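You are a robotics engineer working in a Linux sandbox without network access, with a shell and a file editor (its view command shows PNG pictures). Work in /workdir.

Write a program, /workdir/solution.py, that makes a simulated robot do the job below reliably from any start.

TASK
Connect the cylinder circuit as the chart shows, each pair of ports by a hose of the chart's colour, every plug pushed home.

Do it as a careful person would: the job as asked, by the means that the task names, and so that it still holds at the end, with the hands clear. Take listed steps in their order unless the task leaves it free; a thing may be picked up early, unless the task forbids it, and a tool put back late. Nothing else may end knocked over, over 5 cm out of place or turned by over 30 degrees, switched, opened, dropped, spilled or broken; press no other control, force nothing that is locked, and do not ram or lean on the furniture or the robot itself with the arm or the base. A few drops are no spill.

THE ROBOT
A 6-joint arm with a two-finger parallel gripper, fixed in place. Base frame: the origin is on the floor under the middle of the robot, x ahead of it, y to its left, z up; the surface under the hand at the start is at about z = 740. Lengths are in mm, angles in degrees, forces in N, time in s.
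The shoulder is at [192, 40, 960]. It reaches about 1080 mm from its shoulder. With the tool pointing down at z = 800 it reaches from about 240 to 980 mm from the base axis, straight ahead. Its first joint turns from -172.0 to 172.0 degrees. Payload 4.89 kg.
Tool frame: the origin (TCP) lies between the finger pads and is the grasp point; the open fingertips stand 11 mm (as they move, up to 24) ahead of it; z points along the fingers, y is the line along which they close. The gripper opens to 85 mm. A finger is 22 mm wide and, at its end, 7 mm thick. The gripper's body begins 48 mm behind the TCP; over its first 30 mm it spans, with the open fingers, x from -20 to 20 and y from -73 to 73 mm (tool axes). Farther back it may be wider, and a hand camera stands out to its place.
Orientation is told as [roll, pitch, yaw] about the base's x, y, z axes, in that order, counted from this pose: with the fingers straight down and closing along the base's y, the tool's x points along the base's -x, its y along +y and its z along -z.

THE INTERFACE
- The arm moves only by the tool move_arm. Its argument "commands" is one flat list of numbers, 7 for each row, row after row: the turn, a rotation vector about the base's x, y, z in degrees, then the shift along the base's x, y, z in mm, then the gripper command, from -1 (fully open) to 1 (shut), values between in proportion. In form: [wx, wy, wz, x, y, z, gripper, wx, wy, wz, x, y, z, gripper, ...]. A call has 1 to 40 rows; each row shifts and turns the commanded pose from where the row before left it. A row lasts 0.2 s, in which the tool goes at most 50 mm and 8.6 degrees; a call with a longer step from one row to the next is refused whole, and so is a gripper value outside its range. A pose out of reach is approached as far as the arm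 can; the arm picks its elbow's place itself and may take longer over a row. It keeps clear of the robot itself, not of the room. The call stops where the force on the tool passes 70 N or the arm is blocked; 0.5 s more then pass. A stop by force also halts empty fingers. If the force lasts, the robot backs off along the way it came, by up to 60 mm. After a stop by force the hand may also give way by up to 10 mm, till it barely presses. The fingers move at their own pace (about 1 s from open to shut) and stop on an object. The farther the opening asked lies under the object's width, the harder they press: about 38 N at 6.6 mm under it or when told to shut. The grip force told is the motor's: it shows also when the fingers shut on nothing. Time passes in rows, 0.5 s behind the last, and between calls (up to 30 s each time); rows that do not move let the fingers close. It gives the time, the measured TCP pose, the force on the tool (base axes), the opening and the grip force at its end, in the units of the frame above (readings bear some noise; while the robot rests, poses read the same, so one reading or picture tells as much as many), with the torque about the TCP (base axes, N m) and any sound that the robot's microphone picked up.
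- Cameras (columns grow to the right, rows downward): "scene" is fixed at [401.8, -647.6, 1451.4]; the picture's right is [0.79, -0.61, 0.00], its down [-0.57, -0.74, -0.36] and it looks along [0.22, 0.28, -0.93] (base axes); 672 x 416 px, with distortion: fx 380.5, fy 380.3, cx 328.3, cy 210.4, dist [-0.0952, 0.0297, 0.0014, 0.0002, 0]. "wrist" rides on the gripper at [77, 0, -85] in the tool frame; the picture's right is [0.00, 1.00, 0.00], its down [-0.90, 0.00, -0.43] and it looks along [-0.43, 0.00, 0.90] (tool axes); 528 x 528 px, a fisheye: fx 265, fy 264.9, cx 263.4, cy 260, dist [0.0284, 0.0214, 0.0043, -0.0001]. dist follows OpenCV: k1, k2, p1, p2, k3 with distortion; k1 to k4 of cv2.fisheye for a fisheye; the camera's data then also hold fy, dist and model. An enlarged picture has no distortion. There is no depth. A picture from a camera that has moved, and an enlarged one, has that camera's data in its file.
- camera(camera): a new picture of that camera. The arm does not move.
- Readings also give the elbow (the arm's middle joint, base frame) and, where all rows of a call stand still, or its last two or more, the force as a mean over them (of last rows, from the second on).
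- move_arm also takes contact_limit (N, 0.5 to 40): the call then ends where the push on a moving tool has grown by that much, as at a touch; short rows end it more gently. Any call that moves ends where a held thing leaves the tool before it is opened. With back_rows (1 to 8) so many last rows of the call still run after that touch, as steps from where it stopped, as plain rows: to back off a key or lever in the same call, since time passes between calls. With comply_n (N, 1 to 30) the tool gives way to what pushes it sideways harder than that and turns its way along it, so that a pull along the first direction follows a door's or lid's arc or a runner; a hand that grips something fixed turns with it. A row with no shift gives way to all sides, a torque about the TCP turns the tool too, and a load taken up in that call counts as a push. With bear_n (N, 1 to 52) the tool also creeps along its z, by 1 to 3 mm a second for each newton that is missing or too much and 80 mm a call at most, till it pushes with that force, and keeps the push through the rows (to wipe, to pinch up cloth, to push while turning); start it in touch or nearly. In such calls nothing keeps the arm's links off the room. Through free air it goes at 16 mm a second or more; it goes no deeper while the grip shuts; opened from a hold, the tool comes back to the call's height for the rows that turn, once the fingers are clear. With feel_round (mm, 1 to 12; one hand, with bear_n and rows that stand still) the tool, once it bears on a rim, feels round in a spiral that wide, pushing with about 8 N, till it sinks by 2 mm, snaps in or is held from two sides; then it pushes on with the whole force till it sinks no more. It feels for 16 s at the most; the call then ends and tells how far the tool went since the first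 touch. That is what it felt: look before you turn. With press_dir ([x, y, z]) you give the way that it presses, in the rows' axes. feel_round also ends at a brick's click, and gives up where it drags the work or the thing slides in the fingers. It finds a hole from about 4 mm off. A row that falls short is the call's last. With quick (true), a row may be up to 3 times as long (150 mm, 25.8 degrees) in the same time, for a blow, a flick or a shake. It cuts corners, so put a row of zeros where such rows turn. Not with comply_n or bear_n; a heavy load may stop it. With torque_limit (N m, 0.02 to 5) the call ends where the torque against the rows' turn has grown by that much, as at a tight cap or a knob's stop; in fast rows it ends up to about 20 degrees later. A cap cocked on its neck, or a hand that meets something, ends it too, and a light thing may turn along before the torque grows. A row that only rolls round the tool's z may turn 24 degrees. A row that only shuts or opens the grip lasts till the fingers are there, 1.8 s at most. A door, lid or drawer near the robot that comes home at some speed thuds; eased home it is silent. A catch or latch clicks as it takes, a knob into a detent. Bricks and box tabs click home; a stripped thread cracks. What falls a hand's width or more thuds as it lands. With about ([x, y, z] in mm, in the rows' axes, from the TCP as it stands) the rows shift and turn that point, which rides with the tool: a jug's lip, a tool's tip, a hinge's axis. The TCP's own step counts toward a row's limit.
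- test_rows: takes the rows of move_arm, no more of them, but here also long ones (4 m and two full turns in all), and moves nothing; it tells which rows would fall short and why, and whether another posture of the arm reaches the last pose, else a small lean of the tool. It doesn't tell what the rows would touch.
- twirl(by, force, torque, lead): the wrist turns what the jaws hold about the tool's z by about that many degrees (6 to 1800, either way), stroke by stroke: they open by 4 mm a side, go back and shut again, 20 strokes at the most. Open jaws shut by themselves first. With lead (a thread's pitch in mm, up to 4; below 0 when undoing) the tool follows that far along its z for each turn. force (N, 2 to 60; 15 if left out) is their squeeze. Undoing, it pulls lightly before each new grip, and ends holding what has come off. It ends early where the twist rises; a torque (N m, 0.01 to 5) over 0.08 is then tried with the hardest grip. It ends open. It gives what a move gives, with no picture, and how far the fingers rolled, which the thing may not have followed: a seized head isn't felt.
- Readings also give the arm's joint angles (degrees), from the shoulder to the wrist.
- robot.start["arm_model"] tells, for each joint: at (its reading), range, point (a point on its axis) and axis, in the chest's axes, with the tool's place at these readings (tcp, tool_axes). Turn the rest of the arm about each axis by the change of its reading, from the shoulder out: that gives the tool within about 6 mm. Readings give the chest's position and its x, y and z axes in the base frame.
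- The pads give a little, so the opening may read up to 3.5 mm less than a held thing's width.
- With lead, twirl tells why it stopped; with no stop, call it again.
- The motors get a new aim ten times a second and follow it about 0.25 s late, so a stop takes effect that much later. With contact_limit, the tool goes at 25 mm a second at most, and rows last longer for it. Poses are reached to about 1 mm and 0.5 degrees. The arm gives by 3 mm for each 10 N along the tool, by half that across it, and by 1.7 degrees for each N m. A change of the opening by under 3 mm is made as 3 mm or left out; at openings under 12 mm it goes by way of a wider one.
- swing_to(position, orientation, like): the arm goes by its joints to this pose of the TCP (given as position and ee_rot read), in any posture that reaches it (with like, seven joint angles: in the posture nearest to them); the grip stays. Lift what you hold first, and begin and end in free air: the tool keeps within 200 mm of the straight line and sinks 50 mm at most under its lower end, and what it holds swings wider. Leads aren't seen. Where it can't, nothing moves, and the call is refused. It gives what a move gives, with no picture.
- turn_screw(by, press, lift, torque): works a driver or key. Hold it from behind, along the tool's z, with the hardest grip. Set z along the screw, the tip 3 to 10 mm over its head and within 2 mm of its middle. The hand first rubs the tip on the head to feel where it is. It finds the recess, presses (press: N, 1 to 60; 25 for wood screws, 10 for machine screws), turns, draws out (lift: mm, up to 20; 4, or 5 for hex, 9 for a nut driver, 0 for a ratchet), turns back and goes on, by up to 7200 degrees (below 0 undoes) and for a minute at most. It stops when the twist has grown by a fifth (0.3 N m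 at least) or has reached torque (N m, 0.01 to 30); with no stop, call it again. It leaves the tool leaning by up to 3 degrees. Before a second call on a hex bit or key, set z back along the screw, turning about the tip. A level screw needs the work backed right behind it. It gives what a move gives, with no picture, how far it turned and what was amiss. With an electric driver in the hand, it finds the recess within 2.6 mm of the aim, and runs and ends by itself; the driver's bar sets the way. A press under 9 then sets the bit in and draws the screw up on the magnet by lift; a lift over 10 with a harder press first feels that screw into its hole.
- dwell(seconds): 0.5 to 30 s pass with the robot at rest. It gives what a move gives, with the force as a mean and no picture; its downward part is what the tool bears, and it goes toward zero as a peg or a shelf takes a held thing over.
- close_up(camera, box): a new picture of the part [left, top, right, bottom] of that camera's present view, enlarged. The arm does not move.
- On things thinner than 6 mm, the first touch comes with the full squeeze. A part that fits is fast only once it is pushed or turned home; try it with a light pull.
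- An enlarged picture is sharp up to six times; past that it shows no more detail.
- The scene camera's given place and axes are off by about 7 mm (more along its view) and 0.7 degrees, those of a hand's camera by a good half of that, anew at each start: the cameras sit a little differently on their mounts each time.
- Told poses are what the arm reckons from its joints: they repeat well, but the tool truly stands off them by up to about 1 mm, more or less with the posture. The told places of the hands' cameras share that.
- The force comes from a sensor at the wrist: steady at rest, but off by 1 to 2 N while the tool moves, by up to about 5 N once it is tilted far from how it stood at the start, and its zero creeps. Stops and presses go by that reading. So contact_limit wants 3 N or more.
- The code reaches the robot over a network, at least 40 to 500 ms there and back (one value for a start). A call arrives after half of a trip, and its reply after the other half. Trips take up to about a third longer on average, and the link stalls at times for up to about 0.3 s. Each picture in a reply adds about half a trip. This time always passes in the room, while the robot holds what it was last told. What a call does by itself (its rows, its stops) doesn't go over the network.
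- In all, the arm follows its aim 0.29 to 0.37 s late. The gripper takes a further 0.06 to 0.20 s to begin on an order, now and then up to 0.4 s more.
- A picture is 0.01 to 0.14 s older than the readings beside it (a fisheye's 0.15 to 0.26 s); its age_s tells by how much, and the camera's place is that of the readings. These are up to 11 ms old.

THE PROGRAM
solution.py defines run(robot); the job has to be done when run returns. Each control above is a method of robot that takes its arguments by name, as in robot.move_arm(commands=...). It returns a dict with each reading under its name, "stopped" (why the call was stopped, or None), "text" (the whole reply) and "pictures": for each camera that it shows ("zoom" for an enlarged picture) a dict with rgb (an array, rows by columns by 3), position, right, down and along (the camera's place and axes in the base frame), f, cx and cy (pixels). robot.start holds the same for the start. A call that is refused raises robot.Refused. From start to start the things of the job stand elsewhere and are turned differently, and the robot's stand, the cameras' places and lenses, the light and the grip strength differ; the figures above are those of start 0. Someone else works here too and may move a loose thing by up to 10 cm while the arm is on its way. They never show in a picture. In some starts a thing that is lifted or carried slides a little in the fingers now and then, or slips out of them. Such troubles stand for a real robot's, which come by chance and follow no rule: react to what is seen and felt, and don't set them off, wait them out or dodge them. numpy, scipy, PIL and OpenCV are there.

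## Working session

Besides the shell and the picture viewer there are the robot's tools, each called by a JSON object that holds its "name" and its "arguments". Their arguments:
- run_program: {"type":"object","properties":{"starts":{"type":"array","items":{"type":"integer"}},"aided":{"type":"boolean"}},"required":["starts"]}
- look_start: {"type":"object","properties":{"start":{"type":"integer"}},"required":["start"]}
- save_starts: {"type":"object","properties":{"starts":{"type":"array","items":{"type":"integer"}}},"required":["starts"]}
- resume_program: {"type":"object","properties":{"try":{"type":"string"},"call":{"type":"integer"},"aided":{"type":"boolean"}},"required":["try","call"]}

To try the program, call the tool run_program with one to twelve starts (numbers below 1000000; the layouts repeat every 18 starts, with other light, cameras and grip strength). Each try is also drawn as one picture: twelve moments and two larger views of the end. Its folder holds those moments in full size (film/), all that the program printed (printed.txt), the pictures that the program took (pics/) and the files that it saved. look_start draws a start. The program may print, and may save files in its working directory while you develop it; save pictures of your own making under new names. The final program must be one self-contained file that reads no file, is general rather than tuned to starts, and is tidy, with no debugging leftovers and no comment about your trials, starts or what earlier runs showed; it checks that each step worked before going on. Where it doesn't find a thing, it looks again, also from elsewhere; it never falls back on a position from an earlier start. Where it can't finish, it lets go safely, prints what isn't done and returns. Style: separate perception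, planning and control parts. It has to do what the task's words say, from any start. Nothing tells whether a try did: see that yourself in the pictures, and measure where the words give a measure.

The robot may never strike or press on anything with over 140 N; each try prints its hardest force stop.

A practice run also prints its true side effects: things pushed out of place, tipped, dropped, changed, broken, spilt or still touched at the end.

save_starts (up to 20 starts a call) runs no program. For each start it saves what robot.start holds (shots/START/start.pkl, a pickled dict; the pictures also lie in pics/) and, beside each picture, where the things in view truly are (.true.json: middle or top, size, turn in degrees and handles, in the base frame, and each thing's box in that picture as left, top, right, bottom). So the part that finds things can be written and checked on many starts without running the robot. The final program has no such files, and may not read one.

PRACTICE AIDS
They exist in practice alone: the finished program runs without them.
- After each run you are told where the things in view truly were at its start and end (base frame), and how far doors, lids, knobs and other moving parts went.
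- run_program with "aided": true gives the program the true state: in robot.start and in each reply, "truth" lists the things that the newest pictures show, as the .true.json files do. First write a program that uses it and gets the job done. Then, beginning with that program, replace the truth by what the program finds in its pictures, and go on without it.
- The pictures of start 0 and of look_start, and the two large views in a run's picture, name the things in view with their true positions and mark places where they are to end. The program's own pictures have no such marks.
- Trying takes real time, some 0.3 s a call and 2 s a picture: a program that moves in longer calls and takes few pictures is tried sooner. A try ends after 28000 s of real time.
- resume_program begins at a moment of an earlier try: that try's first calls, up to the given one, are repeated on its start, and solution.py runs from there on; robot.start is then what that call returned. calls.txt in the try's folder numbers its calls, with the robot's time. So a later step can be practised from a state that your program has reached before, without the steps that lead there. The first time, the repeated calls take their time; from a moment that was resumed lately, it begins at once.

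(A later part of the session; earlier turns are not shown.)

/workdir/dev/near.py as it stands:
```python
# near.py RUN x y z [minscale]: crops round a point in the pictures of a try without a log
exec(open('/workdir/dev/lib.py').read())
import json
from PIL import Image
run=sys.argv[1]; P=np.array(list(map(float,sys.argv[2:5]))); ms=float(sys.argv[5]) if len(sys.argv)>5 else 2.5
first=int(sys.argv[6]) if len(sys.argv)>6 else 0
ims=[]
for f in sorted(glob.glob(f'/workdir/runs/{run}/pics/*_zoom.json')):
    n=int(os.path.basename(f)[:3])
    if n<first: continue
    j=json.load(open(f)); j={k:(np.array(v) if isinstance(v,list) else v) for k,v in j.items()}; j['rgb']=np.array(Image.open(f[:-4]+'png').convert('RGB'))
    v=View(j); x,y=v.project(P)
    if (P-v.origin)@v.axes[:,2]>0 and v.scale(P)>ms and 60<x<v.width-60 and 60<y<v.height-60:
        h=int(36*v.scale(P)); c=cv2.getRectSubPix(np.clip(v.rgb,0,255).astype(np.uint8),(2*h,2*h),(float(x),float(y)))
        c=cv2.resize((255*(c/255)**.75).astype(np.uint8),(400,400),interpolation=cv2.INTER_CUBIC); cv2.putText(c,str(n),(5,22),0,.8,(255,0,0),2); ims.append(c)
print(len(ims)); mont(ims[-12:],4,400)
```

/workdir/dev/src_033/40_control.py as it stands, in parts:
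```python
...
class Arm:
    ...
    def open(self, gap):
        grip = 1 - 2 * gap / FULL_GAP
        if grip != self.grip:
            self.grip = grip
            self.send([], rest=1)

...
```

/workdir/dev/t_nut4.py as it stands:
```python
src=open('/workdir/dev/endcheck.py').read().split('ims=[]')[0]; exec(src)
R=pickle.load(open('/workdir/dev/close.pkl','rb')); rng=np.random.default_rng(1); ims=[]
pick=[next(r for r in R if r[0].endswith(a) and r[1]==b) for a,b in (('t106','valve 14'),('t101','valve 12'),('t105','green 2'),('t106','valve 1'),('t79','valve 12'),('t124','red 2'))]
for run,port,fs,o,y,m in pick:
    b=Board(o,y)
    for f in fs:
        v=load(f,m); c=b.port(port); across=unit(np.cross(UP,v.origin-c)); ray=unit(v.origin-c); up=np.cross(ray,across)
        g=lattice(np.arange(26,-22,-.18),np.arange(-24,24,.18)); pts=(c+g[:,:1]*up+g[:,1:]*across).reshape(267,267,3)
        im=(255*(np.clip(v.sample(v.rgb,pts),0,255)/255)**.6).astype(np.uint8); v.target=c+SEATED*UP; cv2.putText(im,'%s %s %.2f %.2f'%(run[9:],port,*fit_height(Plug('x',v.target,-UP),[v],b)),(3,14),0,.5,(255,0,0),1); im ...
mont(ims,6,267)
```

{"name": "run_program", "arguments": {"starts": [128,130,131,134,136,138,140,141,142,143,145,147], "aided": false}}

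```text
start 128: the program ran to its end; ended at 1894 s after 703 calls; force stops 0; side effects: none; picture: runs/033_start128/film.png
truly, at the start (base frame, mm): blue hose middle [647.0, -33.0, 743.0]; blue hose plug middle [559.0, -79.0, 747.0], turned -46.0 degrees; blue hose plug middle [587.0, -112.0, 747.0], turned 130.0 degrees; yellow hose middle [729.0, -93.0, 745.0]; yellow hose plug middle [639.0, -136.0, 747.0], turned 130.0 degrees; yellow hose plug middle [669.0, -173.0, 747.0], turned 138.0 degrees; blue hose middle [679.0, -165.0, 743.0]; blue hose plug middle [582.0, -182.0, 747.0], turned 113.0 degrees; blue hose plug middle [598.0, -223.0, 747.0], turned 112.0 degrees; black hose middle [751.0, -237.0, 743.0]; black hose plug middle [662.0, -280.0, 747.0], turned -50.0 degrees; black hose plug middle [689.0, -315.0, 747.0], turned 127.0 degrees; blue hose middle [164.0, -603.0, 743.0]; blue hose plug middle [194.0, -508.0, 747.0], turned 143.0 degrees; blue hose plug middle [232.0, -531.0, 747.0], turned 149.0 degrees; yellow hose middle [236.0, -691.0, 743.0]
truly, at the end (base frame, mm): blue hose middle [511.0, -257.0, 816.0]; blue hose plug middle [436.0, -301.0, 799.0], turned 54.0 degrees; blue hose plug middle [542.0, -276.0, 799.0], turned -170.0 degrees; yellow hose middle [590.0, -368.0, 843.0]; yellow hose plug middle [528.0, -361.0, 799.0], turned 66.0 degrees; yellow hose plug middle [576.0, -310.0, 799.0], turned 161.0 degrees; blue hose middle [436.0, -379.0, 885.0]; blue hose plug middle [469.0, -398.0, 799.0], turned 62.0 degrees; blue hose plug middle [404.0, -333.0, 799.0], turned -130.0 degrees; black hose middle [589.0, -434.0, 883.0]; black hose plug middle [637.0, -414.0, 798.0], turned 31.0 degrees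; black hose plug middle [522.0, -415.0, 799.0], turned -140.0 degrees; blue hose middle [388.0, -431.0, 869.0]; blue hose plug middle [371.0, -366.0, 799.0], turned 24.0 degrees; blue hose plug middle [347.0, -471.0, 799.0], turned -80.0 degrees; yellow hose middle [448.0, -504.0, 820.0]

start 130: the program ran to its end; ended at 1708 s after 654 calls; force stops 0; side effects: none; picture: runs/033_start130/film.png
truly, at the start (base frame, mm): blue hose middle [773.0, 6.0, 743.0]; blue hose plug middle [686.0, -42.0, 747.0], turned -45.0 degrees; blue hose plug middle [715.0, -75.0, 747.0], turned 131.0 degrees; yellow hose middle [851.0, -85.0, 743.0]; yellow hose plug middle [758.0, -119.0, 747.0], turned -56.0 degrees; yellow hose plug middle [782.0, -156.0, 747.0], turned 122.0 degrees; blue hose middle [929.0, -90.0, 743.0]; blue hose plug middle [844.0, -142.0, 747.0], turned -43.0 degrees; blue hose plug middle [875.0, -173.0, 747.0], turned 133.0 degrees; black hose middle [965.0, -137.0, 743.0]; black hose plug middle [892.0, -205.0, 747.0], turned -31.0 degrees; black hose plug middle [929.0, -230.0, 747.0], turned 145.0 degrees; blue hose middle [331.0, -532.0, 743.0]; blue hose plug middle [338.0, -433.0, 747.0], turned 157.0 degrees; blue hose plug middle [380.0, -446.0, 747.0], turned 163.0 degrees; yellow hose middle [425.0, -592.0, 743.0]
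truly, at the end (base frame, mm): blue hose middle [558.0, -286.0, 813.0]; blue hose plug middle [545.0, -262.0, 799.0], turned -179.0 degrees; blue hose plug middle [610.0, -327.0, 799.0], turned 86.0 degrees; yellow hose middle [675.0, -297.0, 822.0]; yellow hose plug middle [717.0, -239.0, 799.0], turned -157.0 degrees; yellow hose plug middle [670.0, -291.0, 799.0], turned -99.0 degrees; blue hose middle [633.0, -214.0, 805.0]; blue hose plug middle [683.0, -205.0, 799.0], turned -172.0 degrees; blue hose plug middle [578.0, -230.0, 799.0], turned 162.0 degrees; black hose middle [730.0, -365.0, 882.0]; black hose plug middle [779.0, -343.0, 798.0], turned 25.0 degrees; black hose plug middle [664.0, -344.0, 799.0], turned -139.0 degrees; blue hose middle [465.0, -370.0, 820.0]; blue hose plug middle [513.0, -295.0, 799.0], turned 18.0 degrees; blue hose plug middle [488.0, -400.0, 799.0], turned -101.0 degrees; yellow hose middle [578.0, -453.0, 845.0]

start 131: the program ran to its end; ended at 1554 s after 621 calls; force stops 0; side effects: none; picture: runs/033_start131/film.png
truly, at the start (base frame, mm): blue hose middle [699.0, 8.0, 743.0]; blue hose plug middle [622.0, -55.0, 747.0], turned -34.0 degrees; blue hose plug middle [657.0, -82.0, 747.0], turned 141.0 degrees; yellow hose middle [758.0, -76.0, 743.0]; yellow hose plug middle [671.0, -124.0, 747.0], turned -47.0 degrees; yellow hose plug middle [700.0, -156.0, 747.0], turned 131.0 degrees; blue hose middle [837.0, -76.0, 743.0]; blue hose plug middle [765.0, -145.0, 747.0], turned -30.0 degrees; blue hose plug middle [802.0, -169.0, 747.0], turned 146.0 degrees; black hose middle [959.0, -209.0, 743.0]; black hose plug middle [868.0, -249.0, 747.0], turned -52.0 degrees; black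 hose plug middle [894.0, -284.0, 747.0], turned 125.0 degrees; blue hose middle [184.0, -512.0, 743.0]; blue hose plug middle [263.0, -452.0, 747.0], turned 108.0 degrees; blue hose plug middle [281.0, -493.0, 747.0], turned 114.0 degrees; yellow hose middle [259.0, -570.0, 743.0]
truly, at the end (base frame, mm): blue hose middle [513.0, -301.0, 887.0]; blue hose plug middle [540.0, -327.0, 799.0], turned 58.0 degrees; blue hose plug middle [474.0, -262.0, 799.0], turned -131.0 degrees; yellow hose middle [586.0, -267.0, 811.0]; yellow hose plug middle [647.0, -239.0, 799.0], turned -89.0 degrees; yellow hose plug middle [599.0, -290.0, 799.0], turned 149.0 degrees; blue hose middle [566.0, -239.0, 875.0]; blue hose plug middle [613.0, -205.0, 799.0], turned -180.0 degrees; blue hose plug middle [507.0, -230.0, 799.0], turned -67.0 degrees; black hose middle [651.0, -349.0, 805.0]; black hose plug middle [708.0, -343.0, 799.0], turned -173.0 degrees; black hose plug middle [593.0, -345.0, 799.0], turned 157.0 degrees; blue hose middle [426.0, -353.0, 813.0]; blue hose plug middle [417.0, -400.0, 799.0], turned -90.0 degrees; blue hose plug middle [442.0, -295.0, 799.0], turned -80.0 degrees; yellow hose middle [516.0, -442.0, 825.0]

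start 134: the program ran to its end; ended at 1654 s after 611 calls; force stops 0; side effects: none; picture: runs/033_start134/film.png
truly, at the start (base frame, mm): blue hose middle [634.0, -65.0, 743.0]; blue hose plug middle [571.0, -142.0, 747.0], turned 153.0 degrees; blue hose plug middle [611.0, -161.0, 747.0], turned 153.0 degrees; yellow hose middle [726.0, -141.0, 743.0]; yellow hose plug middle [644.0, -195.0, 747.0], turned -43.0 degrees; yellow hose plug middle [675.0, -226.0, 747.0], turned 135.0 degrees; blue hose middle [824.0, -204.0, 743.0]; blue hose plug middle [743.0, -263.0, 747.0], turned -37.0 degrees; blue hose plug middle [776.0, -292.0, 747.0], turned 138.0 degrees; black hose middle [905.0, -394.0, 743.0]; black hose plug middle [813.0, -432.0, 747.0], turned -53.0 degrees; black hose plug middle [838.0, -468.0, 747.0], turned 124.0 degrees; blue hose middle [176.0, -596.0, 743.0]; blue hose plug middle [232.0, -514.0, 747.0], turned 126.0 degrees; blue hose plug middle [262.0, -547.0, 747.0], turned 132.0 degrees; yellow hose middle [244.0, -682.0, 743.0]
truly, at the end (base frame, mm): blue hose middle [535.0, -347.0, 875.0]; blue hose plug middle [472.0, -336.0, 798.0], turned 82.0 degrees; blue hose plug middle [577.0, -311.0, 798.0], turned 160.0 degrees; yellow hose middle [550.0, -375.0, 812.0]; yellow hose plug middle [611.0, -345.0, 799.0], turned -89.0 degrees; yellow hose plug middle [563.0, -397.0, 799.0], turned 152.0 degrees; blue hose middle [483.0, -392.0, 884.0]; blue hose plug middle [504.0, -433.0, 799.0], turned 149.0 degrees; blue hose plug middle [439.0, -368.0, 799.0], turned -52.0 degrees; black hose middle [592.0, -443.0, 813.0]; black hose plug middle [672.0, -449.0, 799.0], turned -132.0 degrees; black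 hose plug middle [558.0, -450.0, 799.0], turned 142.0 degrees; blue hose middle [358.0, -475.0, 820.0]; blue hose plug middle [407.0, -401.0, 798.0], turned 15.0 degrees; blue hose plug middle [382.0, -506.0, 799.0], turned -101.0 degrees; yellow hose middle [473.0, -557.0, 842.0]

start 136: the program ran to its end; ended at 1818 s after 643 calls; force stops 0; side effects: none; picture: runs/033_start136/film.png
truly, at the start (base frame, mm): blue hose middle [699.0, -19.0, 743.0]; blue hose plug middle [640.0, -99.0, 747.0], turned -17.0 degrees; blue hose plug middle [681.0, -116.0, 747.0], turned 156.0 degrees; yellow hose middle [784.0, -140.0, 743.0]; yellow hose plug middle [695.0, -184.0, 747.0], turned -49.0 degrees; yellow hose plug middle [723.0, -218.0, 747.0], turned 129.0 degrees; blue hose middle [847.0, -206.0, 743.0]; blue hose plug middle [756.0, -246.0, 747.0], turned -50.0 degrees; blue hose plug middle [782.0, -282.0, 747.0], turned 126.0 degrees; black hose middle [905.0, -284.0, 743.0]; black hose plug middle [810.0, -311.0, 747.0], turned -59.0 degrees; black hose plug middle [831.0, -350.0, 747.0], turned 117.0 degrees; blue hose middle [202.0, -586.0, 743.0]; blue hose plug middle [244.0, -496.0, 747.0], turned 136.0 degrees; blue hose plug middle [279.0, -523.0, 747.0], turned 142.0 degrees; yellow hose middle [303.0, -646.0, 743.0]
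truly, at the end (base frame, mm): blue hose middle [581.0, -258.0, 815.0]; blue hose plug middle [507.0, -300.0, 798.0], turned 44.0 degrees; blue hose plug middle [612.0, -276.0, 799.0], turned -169.0 degrees; yellow hose middle [666.0, -363.0, 845.0]; yellow hose plug middle [600.0, -361.0, 799.0], turned 96.0 degrees; yellow hose plug middle [646.0, -309.0, 799.0], turned 171.0 degrees; blue hose middle [491.0, -415.0, 828.0]; blue hose plug middle [540.0, -398.0, 799.0], turned 96.0 degrees; blue hose plug middle [475.0, -333.0, 799.0], turned 168.0 degrees; black hose middle [655.0, -383.0, 811.0]; black hose plug middle [593.0, -415.0, 799.0], turned -157.0 degrees; black hose plug middle [708.0, -413.0, 798.0], turned 96.0 degrees; blue hose middle [395.0, -439.0, 818.0]; blue hose plug middle [442.0, -365.0, 799.0], turned 17.0 degrees; blue hose plug middle [417.0, -471.0, 799.0], turned -102.0 degrees; yellow hose middle [519.0, -517.0, 831.0]

start 138: the program ran to its end; ended at 1623 s after 624 calls; force stops 0; side effects: none; picture: runs/033_start138/film.png
truly, at the start (base frame, mm): blue hose middle [803.0, -68.0, 743.0]; blue hose plug middle [732.0, -137.0, 747.0], turned -29.0 degrees; blue hose plug middle [768.0, -161.0, 747.0], turned 146.0 degrees; yellow hose middle [896.0, -112.0, 743.0]; yellow hose plug middle [830.0, -187.0, 747.0], turned -27.0 degrees; yellow hose plug middle [869.0, -208.0, 747.0], turned 151.0 degrees; blue hose middle [994.0, -162.0, 743.0]; blue hose plug middle [914.0, -221.0, 747.0], turned -37.0 degrees; blue hose plug middle [948.0, -250.0, 747.0], turned 139.0 degrees; black hose middle [1002.0, -259.0, 743.0]; black hose plug middle [940.0, -337.0, 747.0], turned -24.0 degrees; black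 hose plug middle [980.0, -356.0, 747.0], turned 153.0 degrees; blue hose middle [370.0, -608.0, 743.0]; blue hose plug middle [371.0, -509.0, 747.0], turned 161.0 degrees; blue hose plug middle [414.0, -518.0, 747.0], turned 166.0 degrees; yellow hose middle [472.0, -663.0, 743.0]
truly, at the end (base frame, mm): blue hose middle [646.0, -380.0, 884.0]; blue hose plug middle [681.0, -398.0, 799.0], turned 58.0 degrees; blue hose plug middle [616.0, -333.0, 799.0], turned -130.0 degrees; yellow hose middle [728.0, -335.0, 811.0]; yellow hose plug middle [788.0, -310.0, 799.0], turned -100.0 degrees; yellow hose plug middle [740.0, -361.0, 799.0], turned 160.0 degrees; blue hose middle [733.0, -319.0, 855.0]; blue hose plug middle [754.0, -276.0, 799.0], turned -180.0 degrees; blue hose plug middle [649.0, -300.0, 798.0], turned 176.0 degrees; black hose middle [791.0, -374.0, 816.0]; black hose plug middle [735.0, -415.0, 799.0], turned -141.0 degrees; black hose plug middle [849.0, -413.0, 799.0], turned 85.0 degrees; blue hose middle [586.0, -429.0, 878.0]; blue hose plug middle [584.0, -365.0, 799.0], turned 12.0 degrees; blue hose plug middle [559.0, -471.0, 799.0], turned -79.0 degrees; yellow hose middle [651.0, -521.0, 843.0]

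start 140: the program ran to its end; ended at 1771 s after 639 calls; force stops 0; side effects: none; picture: runs/033_start140/film.png
truly, at the start (base frame, mm): blue hose middle [681.0, 103.0, 743.0]; blue hose plug middle [609.0, 33.0, 747.0], turned -29.0 degrees; blue hose plug middle [646.0, 9.0, 747.0], turned 146.0 degrees; yellow hose middle [753.0, 43.0, 743.0]; yellow hose plug middle [673.0, -15.0, 747.0], turned -40.0 degrees; yellow hose plug middle [706.0, -44.0, 747.0], turned 138.0 degrees; blue hose middle [826.0, -27.0, 743.0]; blue hose plug middle [754.0, -95.0, 747.0], turned -30.0 degrees; blue hose plug middle [791.0, -119.0, 747.0], turned 145.0 degrees; black hose middle [984.0, -60.0, 743.0]; black hose plug middle [888.0, -83.0, 747.0], turned -62.0 degrees; black hose plug middle [907.0, -122.0, 747.0], turned 115.0 degrees; blue hose middle [273.0, -367.0, 743.0]; blue hose plug middle [343.0, -297.0, 747.0], turned 116.0 degrees; blue hose plug middle [366.0, -335.0, 747.0], turned 121.0 degrees; yellow hose middle [354.0, -477.0, 743.0]
truly, at the end (base frame, mm): blue hose middle [617.0, -76.0, 817.0]; blue hose plug middle [542.0, -123.0, 799.0], turned 83.0 degrees; blue hose plug middle [648.0, -99.0, 799.0], turned -172.0 degrees; yellow hose middle [699.0, -187.0, 846.0]; yellow hose plug middle [634.0, -184.0, 798.0], turned 96.0 degrees; yellow hose plug middle [682.0, -133.0, 799.0], turned 170.0 degrees; blue hose middle [532.0, -236.0, 820.0]; blue hose plug middle [575.0, -221.0, 799.0], turned 89.0 degrees; blue hose plug middle [510.0, -156.0, 799.0], turned -156.0 degrees; black hose middle [712.0, -210.0, 812.0]; black hose plug middle [629.0, -238.0, 799.0], turned 63.0 degrees; black hose plug middle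 [743.0, -237.0, 798.0], turned -164.0 degrees; blue hose middle [426.0, -262.0, 821.0]; blue hose plug middle [477.0, -189.0, 799.0], turned -3.0 degrees; blue hose plug middle [453.0, -294.0, 799.0], turned -101.0 degrees; yellow hose middle [541.0, -345.0, 851.0]

start 141: the program ran to its end; ended at 2173 s after 775 calls; force stops 0; side effects: none; picture: runs/033_start141/film.png
truly, at the start (base frame, mm): blue hose middle [779.0, 17.0, 743.0]; blue hose plug middle [697.0, -40.0, 747.0], turned -38.0 degrees; blue hose plug middle [730.0, -69.0, 747.0], turned 137.0 degrees; yellow hose middle [843.0, -103.0, 744.0]; yellow hose plug middle [747.0, -127.0, 747.0], turned -63.0 degrees; yellow hose plug middle [767.0, -166.0, 747.0], turned -63.0 degrees; blue hose middle [924.0, -78.0, 743.0]; blue hose plug middle [851.0, -146.0, 747.0], turned 147.0 degrees; blue hose plug middle [888.0, -171.0, 747.0], turned 145.0 degrees; black hose middle [964.0, -157.0, 743.0]; black hose plug middle [898.0, -231.0, 747.0], turned -27.0 degrees; black hose plug middle [936.0, -253.0, 747.0], turned 150.0 degrees; blue hose middle [312.0, -507.0, 743.0]; blue hose plug middle [357.0, -418.0, 747.0], turned 137.0 degrees; blue hose plug middle [391.0, -447.0, 747.0], turned 140.0 degrees; yellow hose middle [367.0, -553.0, 743.0]
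truly, at the end (base frame, mm): blue hose middle [556.0, -322.0, 870.0]; blue hose plug middle [545.0, -262.0, 799.0], turned 44.0 degrees; blue hose plug middle [610.0, -327.0, 799.0], turned 88.0 degrees; yellow hose middle [749.0, -268.0, 826.0]; yellow hose plug middle [717.0, -239.0, 799.0], turned -87.0 degrees; yellow hose plug middle [670.0, -290.0, 799.0], turned -119.0 degrees; blue hose middle [634.0, -219.0, 882.0]; blue hose plug middle [683.0, -205.0, 799.0], turned -168.0 degrees; blue hose plug middle [578.0, -230.0, 799.0], turned -57.0 degrees; black hose middle [718.0, -301.0, 817.0]; black hose plug middle [664.0, -344.0, 799.0], turned -150.0 degrees; black hose plug middle [779.0, -343.0, 799.0], turned 56.0 degrees; blue hose middle [539.0, -364.0, 855.0]; blue hose plug middle [513.0, -295.0, 799.0], turned 5.0 degrees; blue hose plug middle [488.0, -400.0, 799.0], turned -52.0 degrees; yellow hose middle [593.0, -427.0, 843.0]

start 142: the program ran to its end; ended at 1930 s after 755 calls; force stops 0; side effects: none; picture: runs/033_start142/film.png
truly, at the start (base frame, mm): blue hose middle [812.0, -79.0, 743.0]; blue hose plug middle [713.0, -87.0, 747.0], turned 104.0 degrees; blue hose plug middle [726.0, -129.0, 747.0], turned 106.0 degrees; yellow hose middle [870.0, -117.0, 743.0]; yellow hose plug middle [776.0, -146.0, 747.0], turned -59.0 degrees; yellow hose plug middle [798.0, -184.0, 747.0], turned 118.0 degrees; blue hose middle [923.0, -122.0, 745.0]; blue hose plug middle [850.0, -189.0, 747.0], turned -48.0 degrees; blue hose plug middle [884.0, -214.0, 747.0], turned -34.0 degrees; black hose middle [1008.0, -240.0, 743.0]; black hose plug middle [910.0, -255.0, 747.0], turned -66.0 degrees; black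 hose plug middle [926.0, -296.0, 747.0], turned 110.0 degrees; blue hose middle [356.0, -584.0, 743.0]; blue hose plug middle [366.0, -486.0, 747.0], turned -14.0 degrees; blue hose plug middle [408.0, -500.0, 747.0], turned 161.0 degrees; yellow hose middle [414.0, -599.0, 747.0]
truly, at the end (base frame, mm): blue hose middle [602.0, -378.0, 819.0]; blue hose plug middle [646.0, -363.0, 799.0], turned 93.0 degrees; blue hose plug middle [580.0, -298.0, 799.0], turned -164.0 degrees; yellow hose middle [711.0, -334.0, 816.0]; yellow hose plug middle [752.0, -275.0, 799.0], turned -82.0 degrees; yellow hose plug middle [705.0, -326.0, 798.0], turned 143.0 degrees; blue hose middle [703.0, -275.0, 836.0]; blue hose plug middle [718.0, -240.0, 799.0], turned -165.0 degrees; blue hose plug middle [613.0, -265.0, 798.0], turned -160.0 degrees; black hose middle [753.0, -353.0, 804.0]; black hose plug middle [699.0, -380.0, 799.0], turned -161.0 degrees; black hose plug middle [814.0, -378.0, 799.0], turned 108.0 degrees; blue hose middle [498.0, -404.0, 825.0]; blue hose plug middle [548.0, -330.0, 798.0], turned 14.0 degrees; blue hose plug middle [523.0, -436.0, 799.0], turned -100.0 degrees; yellow hose middle [619.0, -478.0, 853.0]

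start 143: the program ran to its end; ended at 1776 s after 667 calls; force stops 0; side effects: none; picture: runs/033_start143/film.png
truly, at the start (base frame, mm): blue hose middle [756.0, 64.0, 743.0]; blue hose plug middle [679.0, 0.0, 747.0], turned -33.0 degrees; blue hose plug middle [714.0, -26.0, 747.0], turned 142.0 degrees; yellow hose middle [810.0, 19.0, 743.0]; yellow hose plug middle [751.0, -60.0, 747.0], turned -22.0 degrees; yellow hose plug middle [791.0, -78.0, 747.0], turned 156.0 degrees; blue hose middle [902.0, -99.0, 743.0]; blue hose plug middle [806.0, -128.0, 747.0], turned -57.0 degrees; blue hose plug middle [828.0, -166.0, 747.0], turned 119.0 degrees; black hose middle [967.0, -155.0, 743.0]; black hose plug middle [876.0, -194.0, 747.0], turned -52.0 degrees; black hose plug middle [901.0, -230.0, 747.0], turned 125.0 degrees; blue hose middle [269.0, -493.0, 743.0]; blue hose plug middle [298.0, -398.0, 747.0], turned 148.0 degrees; blue hose plug middle [336.0, -420.0, 747.0], turned 150.0 degrees; yellow hose middle [299.0, -515.0, 748.0]
truly, at the end (base frame, mm): blue hose middle [606.0, -208.0, 873.0]; blue hose plug middle [543.0, -194.0, 799.0], turned 80.0 degrees; blue hose plug middle [648.0, -169.0, 798.0], turned 159.0 degrees; yellow hose middle [624.0, -225.0, 810.0]; yellow hose plug middle [682.0, -203.0, 799.0], turned -101.0 degrees; yellow hose plug middle [634.0, -255.0, 799.0], turned 151.0 degrees; blue hose middle [555.0, -250.0, 883.0]; blue hose plug middle [575.0, -292.0, 799.0], turned 147.0 degrees; blue hose plug middle [510.0, -227.0, 799.0], turned -60.0 degrees; black hose middle [689.0, -313.0, 805.0]; black hose plug middle [743.0, -307.0, 799.0], turned 180.0 degrees; black hose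 plug middle [629.0, -309.0, 799.0], turned 163.0 degrees; blue hose middle [425.0, -333.0, 826.0]; blue hose plug middle [477.0, -259.0, 798.0], turned -4.0 degrees; blue hose plug middle [453.0, -365.0, 799.0], turned -100.0 degrees; yellow hose middle [540.0, -416.0, 833.0]

start 145: the program ran to its end; ended at 1700 s after 643 calls; force stops 0; side effects: none; picture: runs/033_start145/film.png
truly, at the start (base frame, mm): blue hose middle [736.0, -99.0, 743.0]; blue hose plug middle [660.0, -163.0, 747.0], turned -33.0 degrees; blue hose plug middle [695.0, -189.0, 747.0], turned 142.0 degrees; yellow hose middle [725.0, -213.0, 745.0]; yellow hose plug middle [629.0, -239.0, 747.0], turned -59.0 degrees; yellow hose plug middle [652.0, -277.0, 747.0], turned 121.0 degrees; blue hose middle [772.0, -231.0, 743.0]; blue hose plug middle [738.0, -324.0, 747.0], turned -2.0 degrees; blue hose plug middle [781.0, -330.0, 747.0], turned 172.0 degrees; black hose middle [872.0, -361.0, 743.0]; black hose plug middle [785.0, -408.0, 747.0], turned -47.0 degrees; black hose plug middle [814.0, -441.0, 747.0], turned 130.0 degrees; blue hose middle [215.0, -676.0, 743.0]; blue hose plug middle [277.0, -598.0, 747.0], turned 122.0 degrees; blue hose plug middle [304.0, -633.0, 747.0], turned 128.0 degrees; yellow hose middle [296.0, -727.0, 743.0]
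truly, at the end (base frame, mm): blue hose middle [583.0, -325.0, 816.0]; blue hose plug middle [507.0, -371.0, 799.0], turned 74.0 degrees; blue hose plug middle [612.0, -346.0, 798.0], turned -169.0 degrees; yellow hose middle [649.0, -449.0, 837.0]; yellow hose plug middle [646.0, -380.0, 799.0], turned -176.0 degrees; yellow hose plug middle [599.0, -432.0, 799.0], turned -106.0 degrees; blue hose middle [480.0, -463.0, 860.0]; blue hose plug middle [474.0, -404.0, 799.0], turned -10.0 degrees; blue hose plug middle [540.0, -469.0, 799.0], turned 91.0 degrees; black hose middle [639.0, -487.0, 814.0]; black hose plug middle [708.0, -484.0, 799.0], turned -129.0 degrees; black hose plug middle [593.0, -486.0, 799.0], turned 165.0 degrees; blue hose middle [448.0, -497.0, 878.0]; blue hose plug middle [417.0, -542.0, 799.0], turned -61.0 degrees; blue hose plug middle [442.0, -436.0, 799.0], turned -131.0 degrees; yellow hose middle [514.0, -553.0, 812.0]

start 147: the program ran to its end; ended at 1924 s after 755 calls; force stops 0; side effects: none; picture: runs/033_start147/film.png
truly, at the start (base frame, mm): blue hose middle [677.0, -25.0, 743.0]; blue hose plug middle [599.0, -87.0, 747.0], turned -35.0 degrees; blue hose plug middle [634.0, -115.0, 747.0], turned 141.0 degrees; yellow hose middle [745.0, -94.0, 743.0]; yellow hose plug middle [664.0, -151.0, 747.0], turned -41.0 degrees; yellow hose plug middle [696.0, -180.0, 747.0], turned 137.0 degrees; blue hose middle [785.0, -148.0, 743.0]; blue hose plug middle [714.0, -217.0, 747.0], turned -30.0 degrees; blue hose plug middle [750.0, -241.0, 747.0], turned 146.0 degrees; black hose middle [837.0, -218.0, 743.0]; black hose plug middle [777.0, -298.0, 747.0], turned -22.0 degrees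; black hose plug middle [817.0, -316.0, 747.0], turned 154.0 degrees; blue hose middle [216.0, -517.0, 743.0]; blue hose plug middle [284.0, -445.0, 747.0], turned 117.0 degrees; blue hose plug middle [309.0, -482.0, 747.0], turned 123.0 degrees; yellow hose middle [235.0, -650.0, 745.0]
truly, at the end (base frame, mm): blue hose middle [547.0, -218.0, 818.0]; blue hose plug middle [472.0, -265.0, 799.0], turned 75.0 degrees; blue hose plug middle [577.0, -240.0, 799.0], turned -170.0 degrees; yellow hose middle [564.0, -334.0, 835.0]; yellow hose plug middle [611.0, -274.0, 799.0], turned -179.0 degrees; yellow hose plug middle [564.0, -326.0, 798.0], turned -103.0 degrees; blue hose middle [512.0, -340.0, 819.0]; blue hose plug middle [439.0, -298.0, 799.0], turned 41.0 degrees; blue hose plug middle [504.0, -363.0, 799.0], turned 141.0 degrees; black hose middle [623.0, -400.0, 867.0]; black hose plug middle [672.0, -378.0, 799.0], turned 17.0 degrees; black hose plug middle [558.0, -380.0, 799.0], turned -148.0 degrees; blue hose middle [394.0, -385.0, 881.0]; blue hose plug middle [382.0, -436.0, 799.0], turned -103.0 degrees; blue hose plug middle [407.0, -330.0, 799.0], turned -169.0 degrees; yellow hose middle [481.0, -478.0, 837.0]
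```

```bash
cd /workdir; for r in runs/033_*; do echo -n "[$(cat $r/printed.txt | head -3)]"; done; echo; python3 dev/endcheck.py $(cd runs; ls -d 033_*); cmp solution.py runs/033_start147/solution.py && echo same-file; tail -3 solution.py; grep -nE "#" solution.py | grep -viE "====" | cut -c1-170 | head -70
```

```text
[][][][][][][][][][][][]
033_start128 miss 0.13 P1:-0.2 P2:-0.2 P3:-0.1 green 1:-0.1 green 2:-0.2 red 1:-0.2 red 2:-0.2 valve 1:-0.2 valve 14:-0.2 valve 12:-0.3 valve 4:+0.2 valve 2:+0.0 A:+0.0 B:-0.3
033_start130 miss 0.16 P1:-0.1 P2:+0.2 P3:-0.1 green 1:-0.3 green 2:-0.2 red 1:-0.2 red 2:+0.1 valve 1:+0.2(looks: -0.3 0.2) valve 14:+0.3 valve 12:+0.0 valve 4:+0.2 valve 2:+0.5 A:+0.2 B:-0.3
033_start131 miss 0.06 P1:+0.2 P2:-0.1 P3:-0.2 green 1:+0.0 green 2:+0.0 red 1:-0.1 red 2:+0.0 valve 1:+0.0 valve 14:-0.8 valve 12:+0.8 valve 4:+0.3 valve 2:+0.1 A:+0.0 B:+0.0
033_start134 miss 0.12 P1:+0.0 P2:-0.2 P3:-0.2 green 1:-0.2 green 2:+0.0 red 1:-0.2 red 2:-0.2 valve 1:-0.2 valve 14:-0.1 valve 12:-0.2 valve 4:+0.0 valve 2:+0.0 A:-0.2 B:+0.0
033_start136 miss 0.07 P1:-0.2 P2:-0.2 P3:-0.6 green 1:-0.2 green 2:-0.2 red 1:-0.1 red 2:-0.1 valve 1:-0.2 valve 14:+0.2 valve 12:-0.1 valve 4:+0.1 valve 2:-0.3 A:+0.2(looks: 0.0 0.2) B:-0.2
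033_start138 miss 0.18 P1:-0.1 P2:-0.2 P3:-0.2 green 1:-0.6 green 2:-0.6 red 1:-0.2 red 2:-0.1 valve 1:+0.0 valve 14:-0.2 valve 12:-0.2 valve 4:+0.1 valve 2:+0.4 A:+0.5 B:+0.0
033_start140 miss 0.08 P1:+0.0 P2:-0.2 P3:-0.2 green 1:-0.7 green 2:-0.3 red 1:-0.2 red 2:-0.3 valve 1:-0.3(looks: -0.2 -0.3) valve 14:-0.4 valve 12:-0.2 valve 4:+0.0 valve 2:-0.2 A:-0.1 B:+0.2
033_start141 miss 0.15 P1:-0.2 P2:-0.2 P3:+0.2 green 1:-0.2 green 2:-0.1(looks: 2.8 2.2 -0.1) red 1:-0.2 red 2:-0.2 valve 1:-0.2 valve 14:+0.2 valve 12:+0.0 valve 4:+0.2 valve 2:+0.2 A:+0.0 B:-0.3
033_start142 miss 0.14 P1:-0.1 P2:-0.2 P3:-0.2 green 1:-0.2 green 2:+0.2 red 1:-0.1 red 2:-0.1 valve 1:+0.2 valve 14:-0.1 valve 12:+0.1 valve 4:+0.2 valve 2:+0.0 A:-0.4 B:+0.0
033_start143 miss 0.14 P1:-0.2 P2:-0.2 P3:-0.2 green 1:-0.1 green 2:-0.2 red 1:-0.2 red 2:-0.2 valve 1:-0.1 valve 14:-0.2 valve 12:-0.1 valve 4:-0.2 valve 2:+0.0 A:-0.1 B:-0.1
033_start145 miss 0.10 P1:+0.0 P2:-0.2 P3:-0.2 green 1:-0.1 green 2:-0.5 red 1:-0.4 red 2:-0.1 valve 1:+0.1 valve 14:-0.2 valve 12:-0.4 valve 4:-0.1 valve 2:+0.1 A:+0.2 B:-0.2
033_start147 miss 0.11 P1:-0.1 P2:+0.0 P3:-0.1 green 1:-0.2 green 2:-0.2 red 1:+0.0 red 2:+0.0 valve 1:+0.1 valve 14:-0.4 valve 12:-0.7 valve 4:+0.2 valve 2:+3.1 A:+0.0 B:+0.0
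same-file

def run(robot):
    Job(robot).run()
21:# Models of the kit and the robot
24:# Board frame: origin on the mouth of valve port 1, u from the green to the red
25:# valve, v towards the cylinder, w up.
32:BLOCKS = {  # u from, u to, v from, v to, w of the top
43:NUT_FLAT, NUT_TOP = 8.2, -3.5     # the hexagon under a port's collar: from its axis to a face, and its w
44:PORT_HEIGHT = 48.2            # port mouths over the table
47:# A plug is placed by the middle of its coloured body; its axis points to the tip.
51:TRACE_STEP = 5.0                  # between the points that stand for a hose
52:SEATED = 13.0                     # a plug that is home: its centre over the port's mouth
53:HOME_DEPTH = TIP_END - SEATED     # and its tip under the mouth
54:PROUD = 1.0                       # a plug that stands this much higher is not home
175:CHART_SCALE, CHART_ORIGIN = 0.9, 130.3    # of the drawn board; valve port 1 from the card's foot
180:    links = ()                        # the hoses that it shows: port, port, colour
195:    port: str = None                  # where it is seated
197:    hose: np.ndarray = field(default=None, repr=False)   # points from its rear onwards
198:    sureness: float = 0.0             # that the hose ends at the partner
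245:    LOOP_TOP, LOOP_REACH = 228.0, 230.0    # of a seated plug's hose: over the table, and from its port
249:        self.seated = {}              # port -> colour
328:# Perception
331:FULL_FIT, HALF_FIT = 0.4, 0.32    # the least score of a plug, and of one that lies against its like
346:        self.target = target          # the point it was aimed at
347:        self.hand = hand              # tool position, tool axes and finger gap when it was taken
786:            traced = clutter_of([plug for plug in plugs if plug.partner])    # a crossing can look like a plug
893:# Planning
896:LOOK = unit([-0.17, 0.0, 1.0])    # the camera's ray that the fingers leave free, in the tool frame
897:SWIVEL = 108.0                    # of the first joint, beyond which the arm may meet the robot's body
901:OVERRUN = 0.5                     # of the way by which a plug comes in from the side, to brush hoses off the port
902:TETHER = 265.0                    # how far a plug may go from the other end of its hose
903:HANG, HANG_ASIDE = 268.0, 40.0    # the far tip of a hose that hangs from an upright plug: under it, and off the hand
904:LAID = 225.0                      # from a port to the loose plug of a hose that is laid out straight
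919:    backwards: bool = False       # the camera is on the hose's side
920:    gaps: tuple = (11.5, 15.6)    # what the opening may read; a hose is too thin to tell from nothing
921:    reach: float = TETHER         # how far it may go from the other end of the hose
970:# Holds that can push a plug home and all that can move one, with their costs; and holds on its hose.
977:# How a plug may come to lie off its aim (along, aside, turned), and the cost if it cannot be taken there.
979:SIDES = level(np.arange(0, 360, 10.0))    # of a port, on which the hand may stand
989:    way: np.ndarray               # from where the fingers come, and whither they lift
1033:        self.pairs = {}               # port -> the port that the chart joins it to
1034:        self.aims = {}                # port -> where a hose was laid to from there before
1415:# Control
1418:GIVE, SIDE_GIVE = 0.3, 0.15       # mm that the arm yields for each N along and across a plug
1419:FIRM_PUSH = 15.0                  # takes up the play that a plug has after its snap
1508:        self.misses = []              # by how much the ports lay off their aim: ahead and aside
1676:        self.lens = View(moved(first, -self.arm.pos @ self.arm.rot, self.arm.rot.T))    # in the tool frame
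1815:# The job
1820:PATIENCE = 13                     # steps on one link before the others get their turn
1821:RESEATS = 5                       # how often a link's plugs may be drawn out for standing proud
1830:        self.links = []               # (port, port, colour)
1831:        self.lying = {}               # link -> its hose as last seen, as clutter
1832:        self.heights = {}             # port -> how far its plug was seen to be from home
1833:        self.steps = Counter()        # link -> the steps taken on it
1834:        self.stuck = Counter()        # link -> those since one of its plugs last went in
1835:        self.reseats = Counter()      # link -> those that were for a proud plug
1836:        self.reviewed = 0             # the sounds up to here are dealt with
```

View /workdir/dev/o.png

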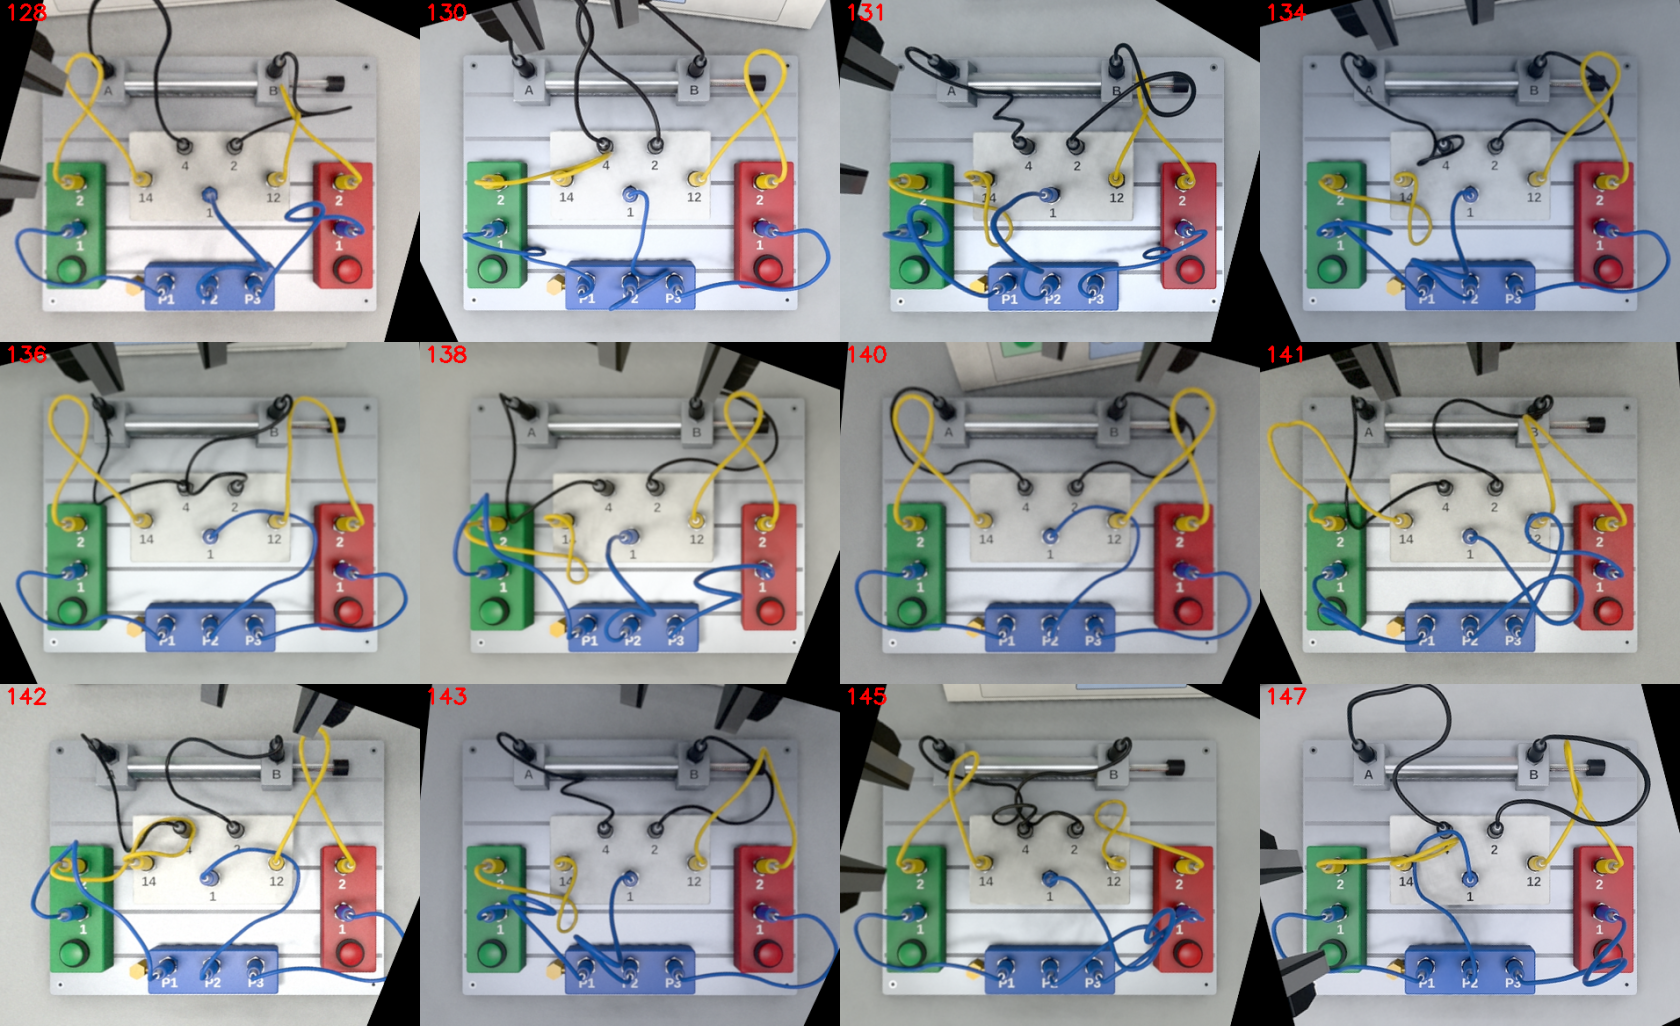

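```bash
cd /workdir; python3 dev/mk_close.py 033_start147 033_start141 033_start131; python3 - <<'E'
s=open('dev/t_nut4.py').read()
i=s.index('pick='); j=s.index('for run,port')
s=s[:i]+"pick=[r for r in R if (r[0][-3:],r[1]) in (('147','valve 2'),('141','green 2'),('131','valve 12'),('131','valve 14'))]; print([(r[:2],r[2][0][-13:]) for r in pick])\n"+s[j:]
open('dev/t_nut6.py','w').write(s)
E
python3 dev/t_nut6.py; cp dev/o.png dev/o2.png; python3 dev/near.py 033_start147 520 -416 797 2.2
```

```text
44
[(('033_start147', 'valve 2'), '325_zoom.json'), (('033_start141', 'green 2'), '412_zoom.json'), (('033_start141', 'green 2'), '454_zoom.json'), (('033_start141', 'green 2'), '578_zoom.json'), (('033_start131', 'valve 14'), '410_zoom.json'), (('033_start131', 'valve 12'), '496_zoom.json')]
8
```

View /workdir/dev/o2.png

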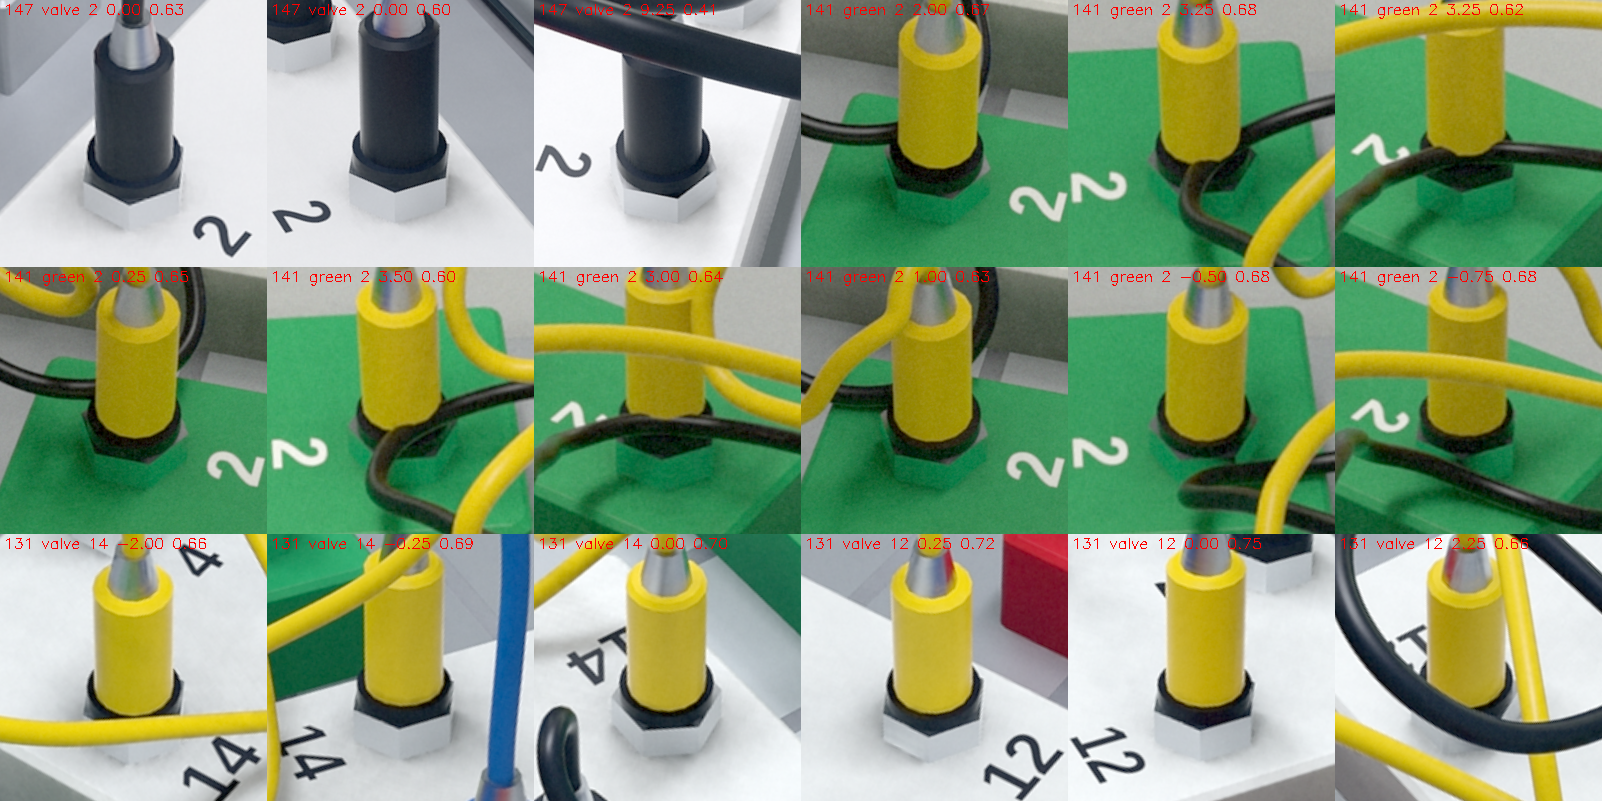

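View /workdir/dev/o.png

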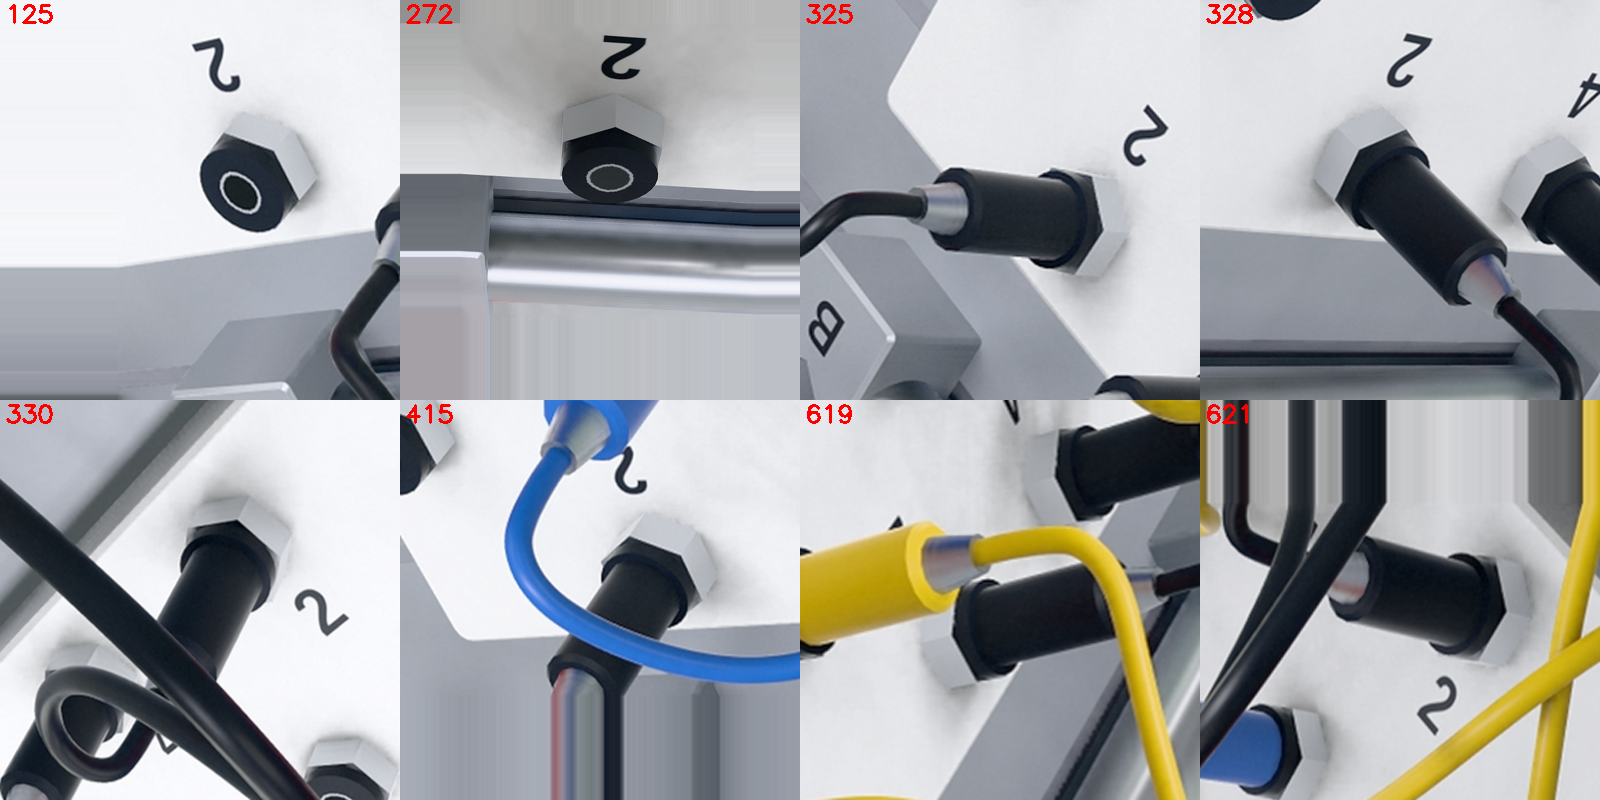

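```bash
cd /workdir; python3 dev/mk_close.py $(cd runs; ls -d 026_* 027_* 032_* 033_*); python3 dev/t_nut5.py | head -33
```

```text
700
[[-0.75 -1.   -0.83 -2.   -1.   -2.  ]
 [-0.5  -0.5  -0.67 -1.   -0.75 -1.5 ]
 [-0.25 -0.25 -0.34 -0.5  -0.5  -0.75]
 [-0.25 -0.25 -0.17 -0.25 -0.25 -0.25]
 [ 0.    0.   -0.08  0.    0.    0.  ]
 [ 0.    0.    0.    0.25  0.    0.  ]
 [ 0.25  0.25  0.33  0.75  0.26  0.75]
 [ 0.75  0.75  0.84  1.25  1.25  1.75]
 [ 3.5   3.5   3.42  3.5   3.75  9.25]]
('027_start101', 'valve 12') 524_zoom.json [3.5  3.5  3.42 3.5  3.75 3.  ]
('033_start141', 'green 2') 412_zoom.json [2.5  3.25 2.83 2.   3.25 3.25]
('033_start147', 'valve 2') 325_zoom.json [0.   0.   3.08 0.   0.   9.25]
('033_start141', 'green 2') 454_zoom.json [3.   3.   2.25 0.25 3.5  3.  ]
('027_start105', 'green 2') 394_zoom.json [2.5  2.75 2.33 1.5  2.75 2.75]
('027_start106', 'valve 14') 431_zoom.json [2.25 2.   1.75 2.75 2.   0.5 ]
('027_start106', 'valve 1') 339_zoom.json [1.25 0.25 0.83 2.   0.25 0.25]
('026_start79', 'valve 12') 504_zoom.json [1.25 1.25 1.17 1.5  1.25 0.75]
('032_start114', 'valve 2') 262_zoom.json [0.5  1.   0.67 0.   1.   1.  ]
('033_start131', 'valve 12') 496_zoom.json [0.5  0.25 0.83 0.25 0.   2.25]
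('027_start102', 'red 2') 481_zoom.json [ 0.75  0.75  0.58 -0.5   0.75  1.5 ]
('027_start104', 'valve 4') 157_zoom.json [ 0.25  0.75  0.17  1.    0.75 -1.25]
('026_start87', 'valve 2') 225_zoom.json [0.75 0.75 0.75 0.5  0.75 1.  ]
('032_start124', 'red 2') 590_zoom.json [ 0.75  0.75  0.42 -1.    0.75  1.5 ]
('026_start85', 'valve 12') 556_zoom.json [0.5  0.5  0.67 0.   0.5  1.5 ]
('027_start102', 'green 1') 602_zoom.json [0.25 0.25 0.58 0.   0.25 1.5 ]
023_start70 52 2.0 [2.25 2.25 2.33 2.5  2.25 2.25]
024_start70 17 2.0 [2.25 2.25 2.33 2.75 2.25 2.  ]
024_start70 50 -0.25 [ 0.   -0.25 -0.17  0.   -0.25 -0.25]
025_start70 17 2.0 [2.25 2.25 2.25 2.5  2.25 2.  ]
025_start70 74 -0.75 [ 0.   -0.25 -0.17  0.25 -0.5  -0.25]
026_start77 349 1.5 [ 0.25  0.    0.08  0.75  0.   -0.5 ]
026_start77 382 0.0 [-0.5  -0.5  -0.5  -0.25 -0.75 -0.5 ]
026_start77 639 -0.25 [-0.25 -0.25 -0.17 -0.25  0.   -0.25]
```

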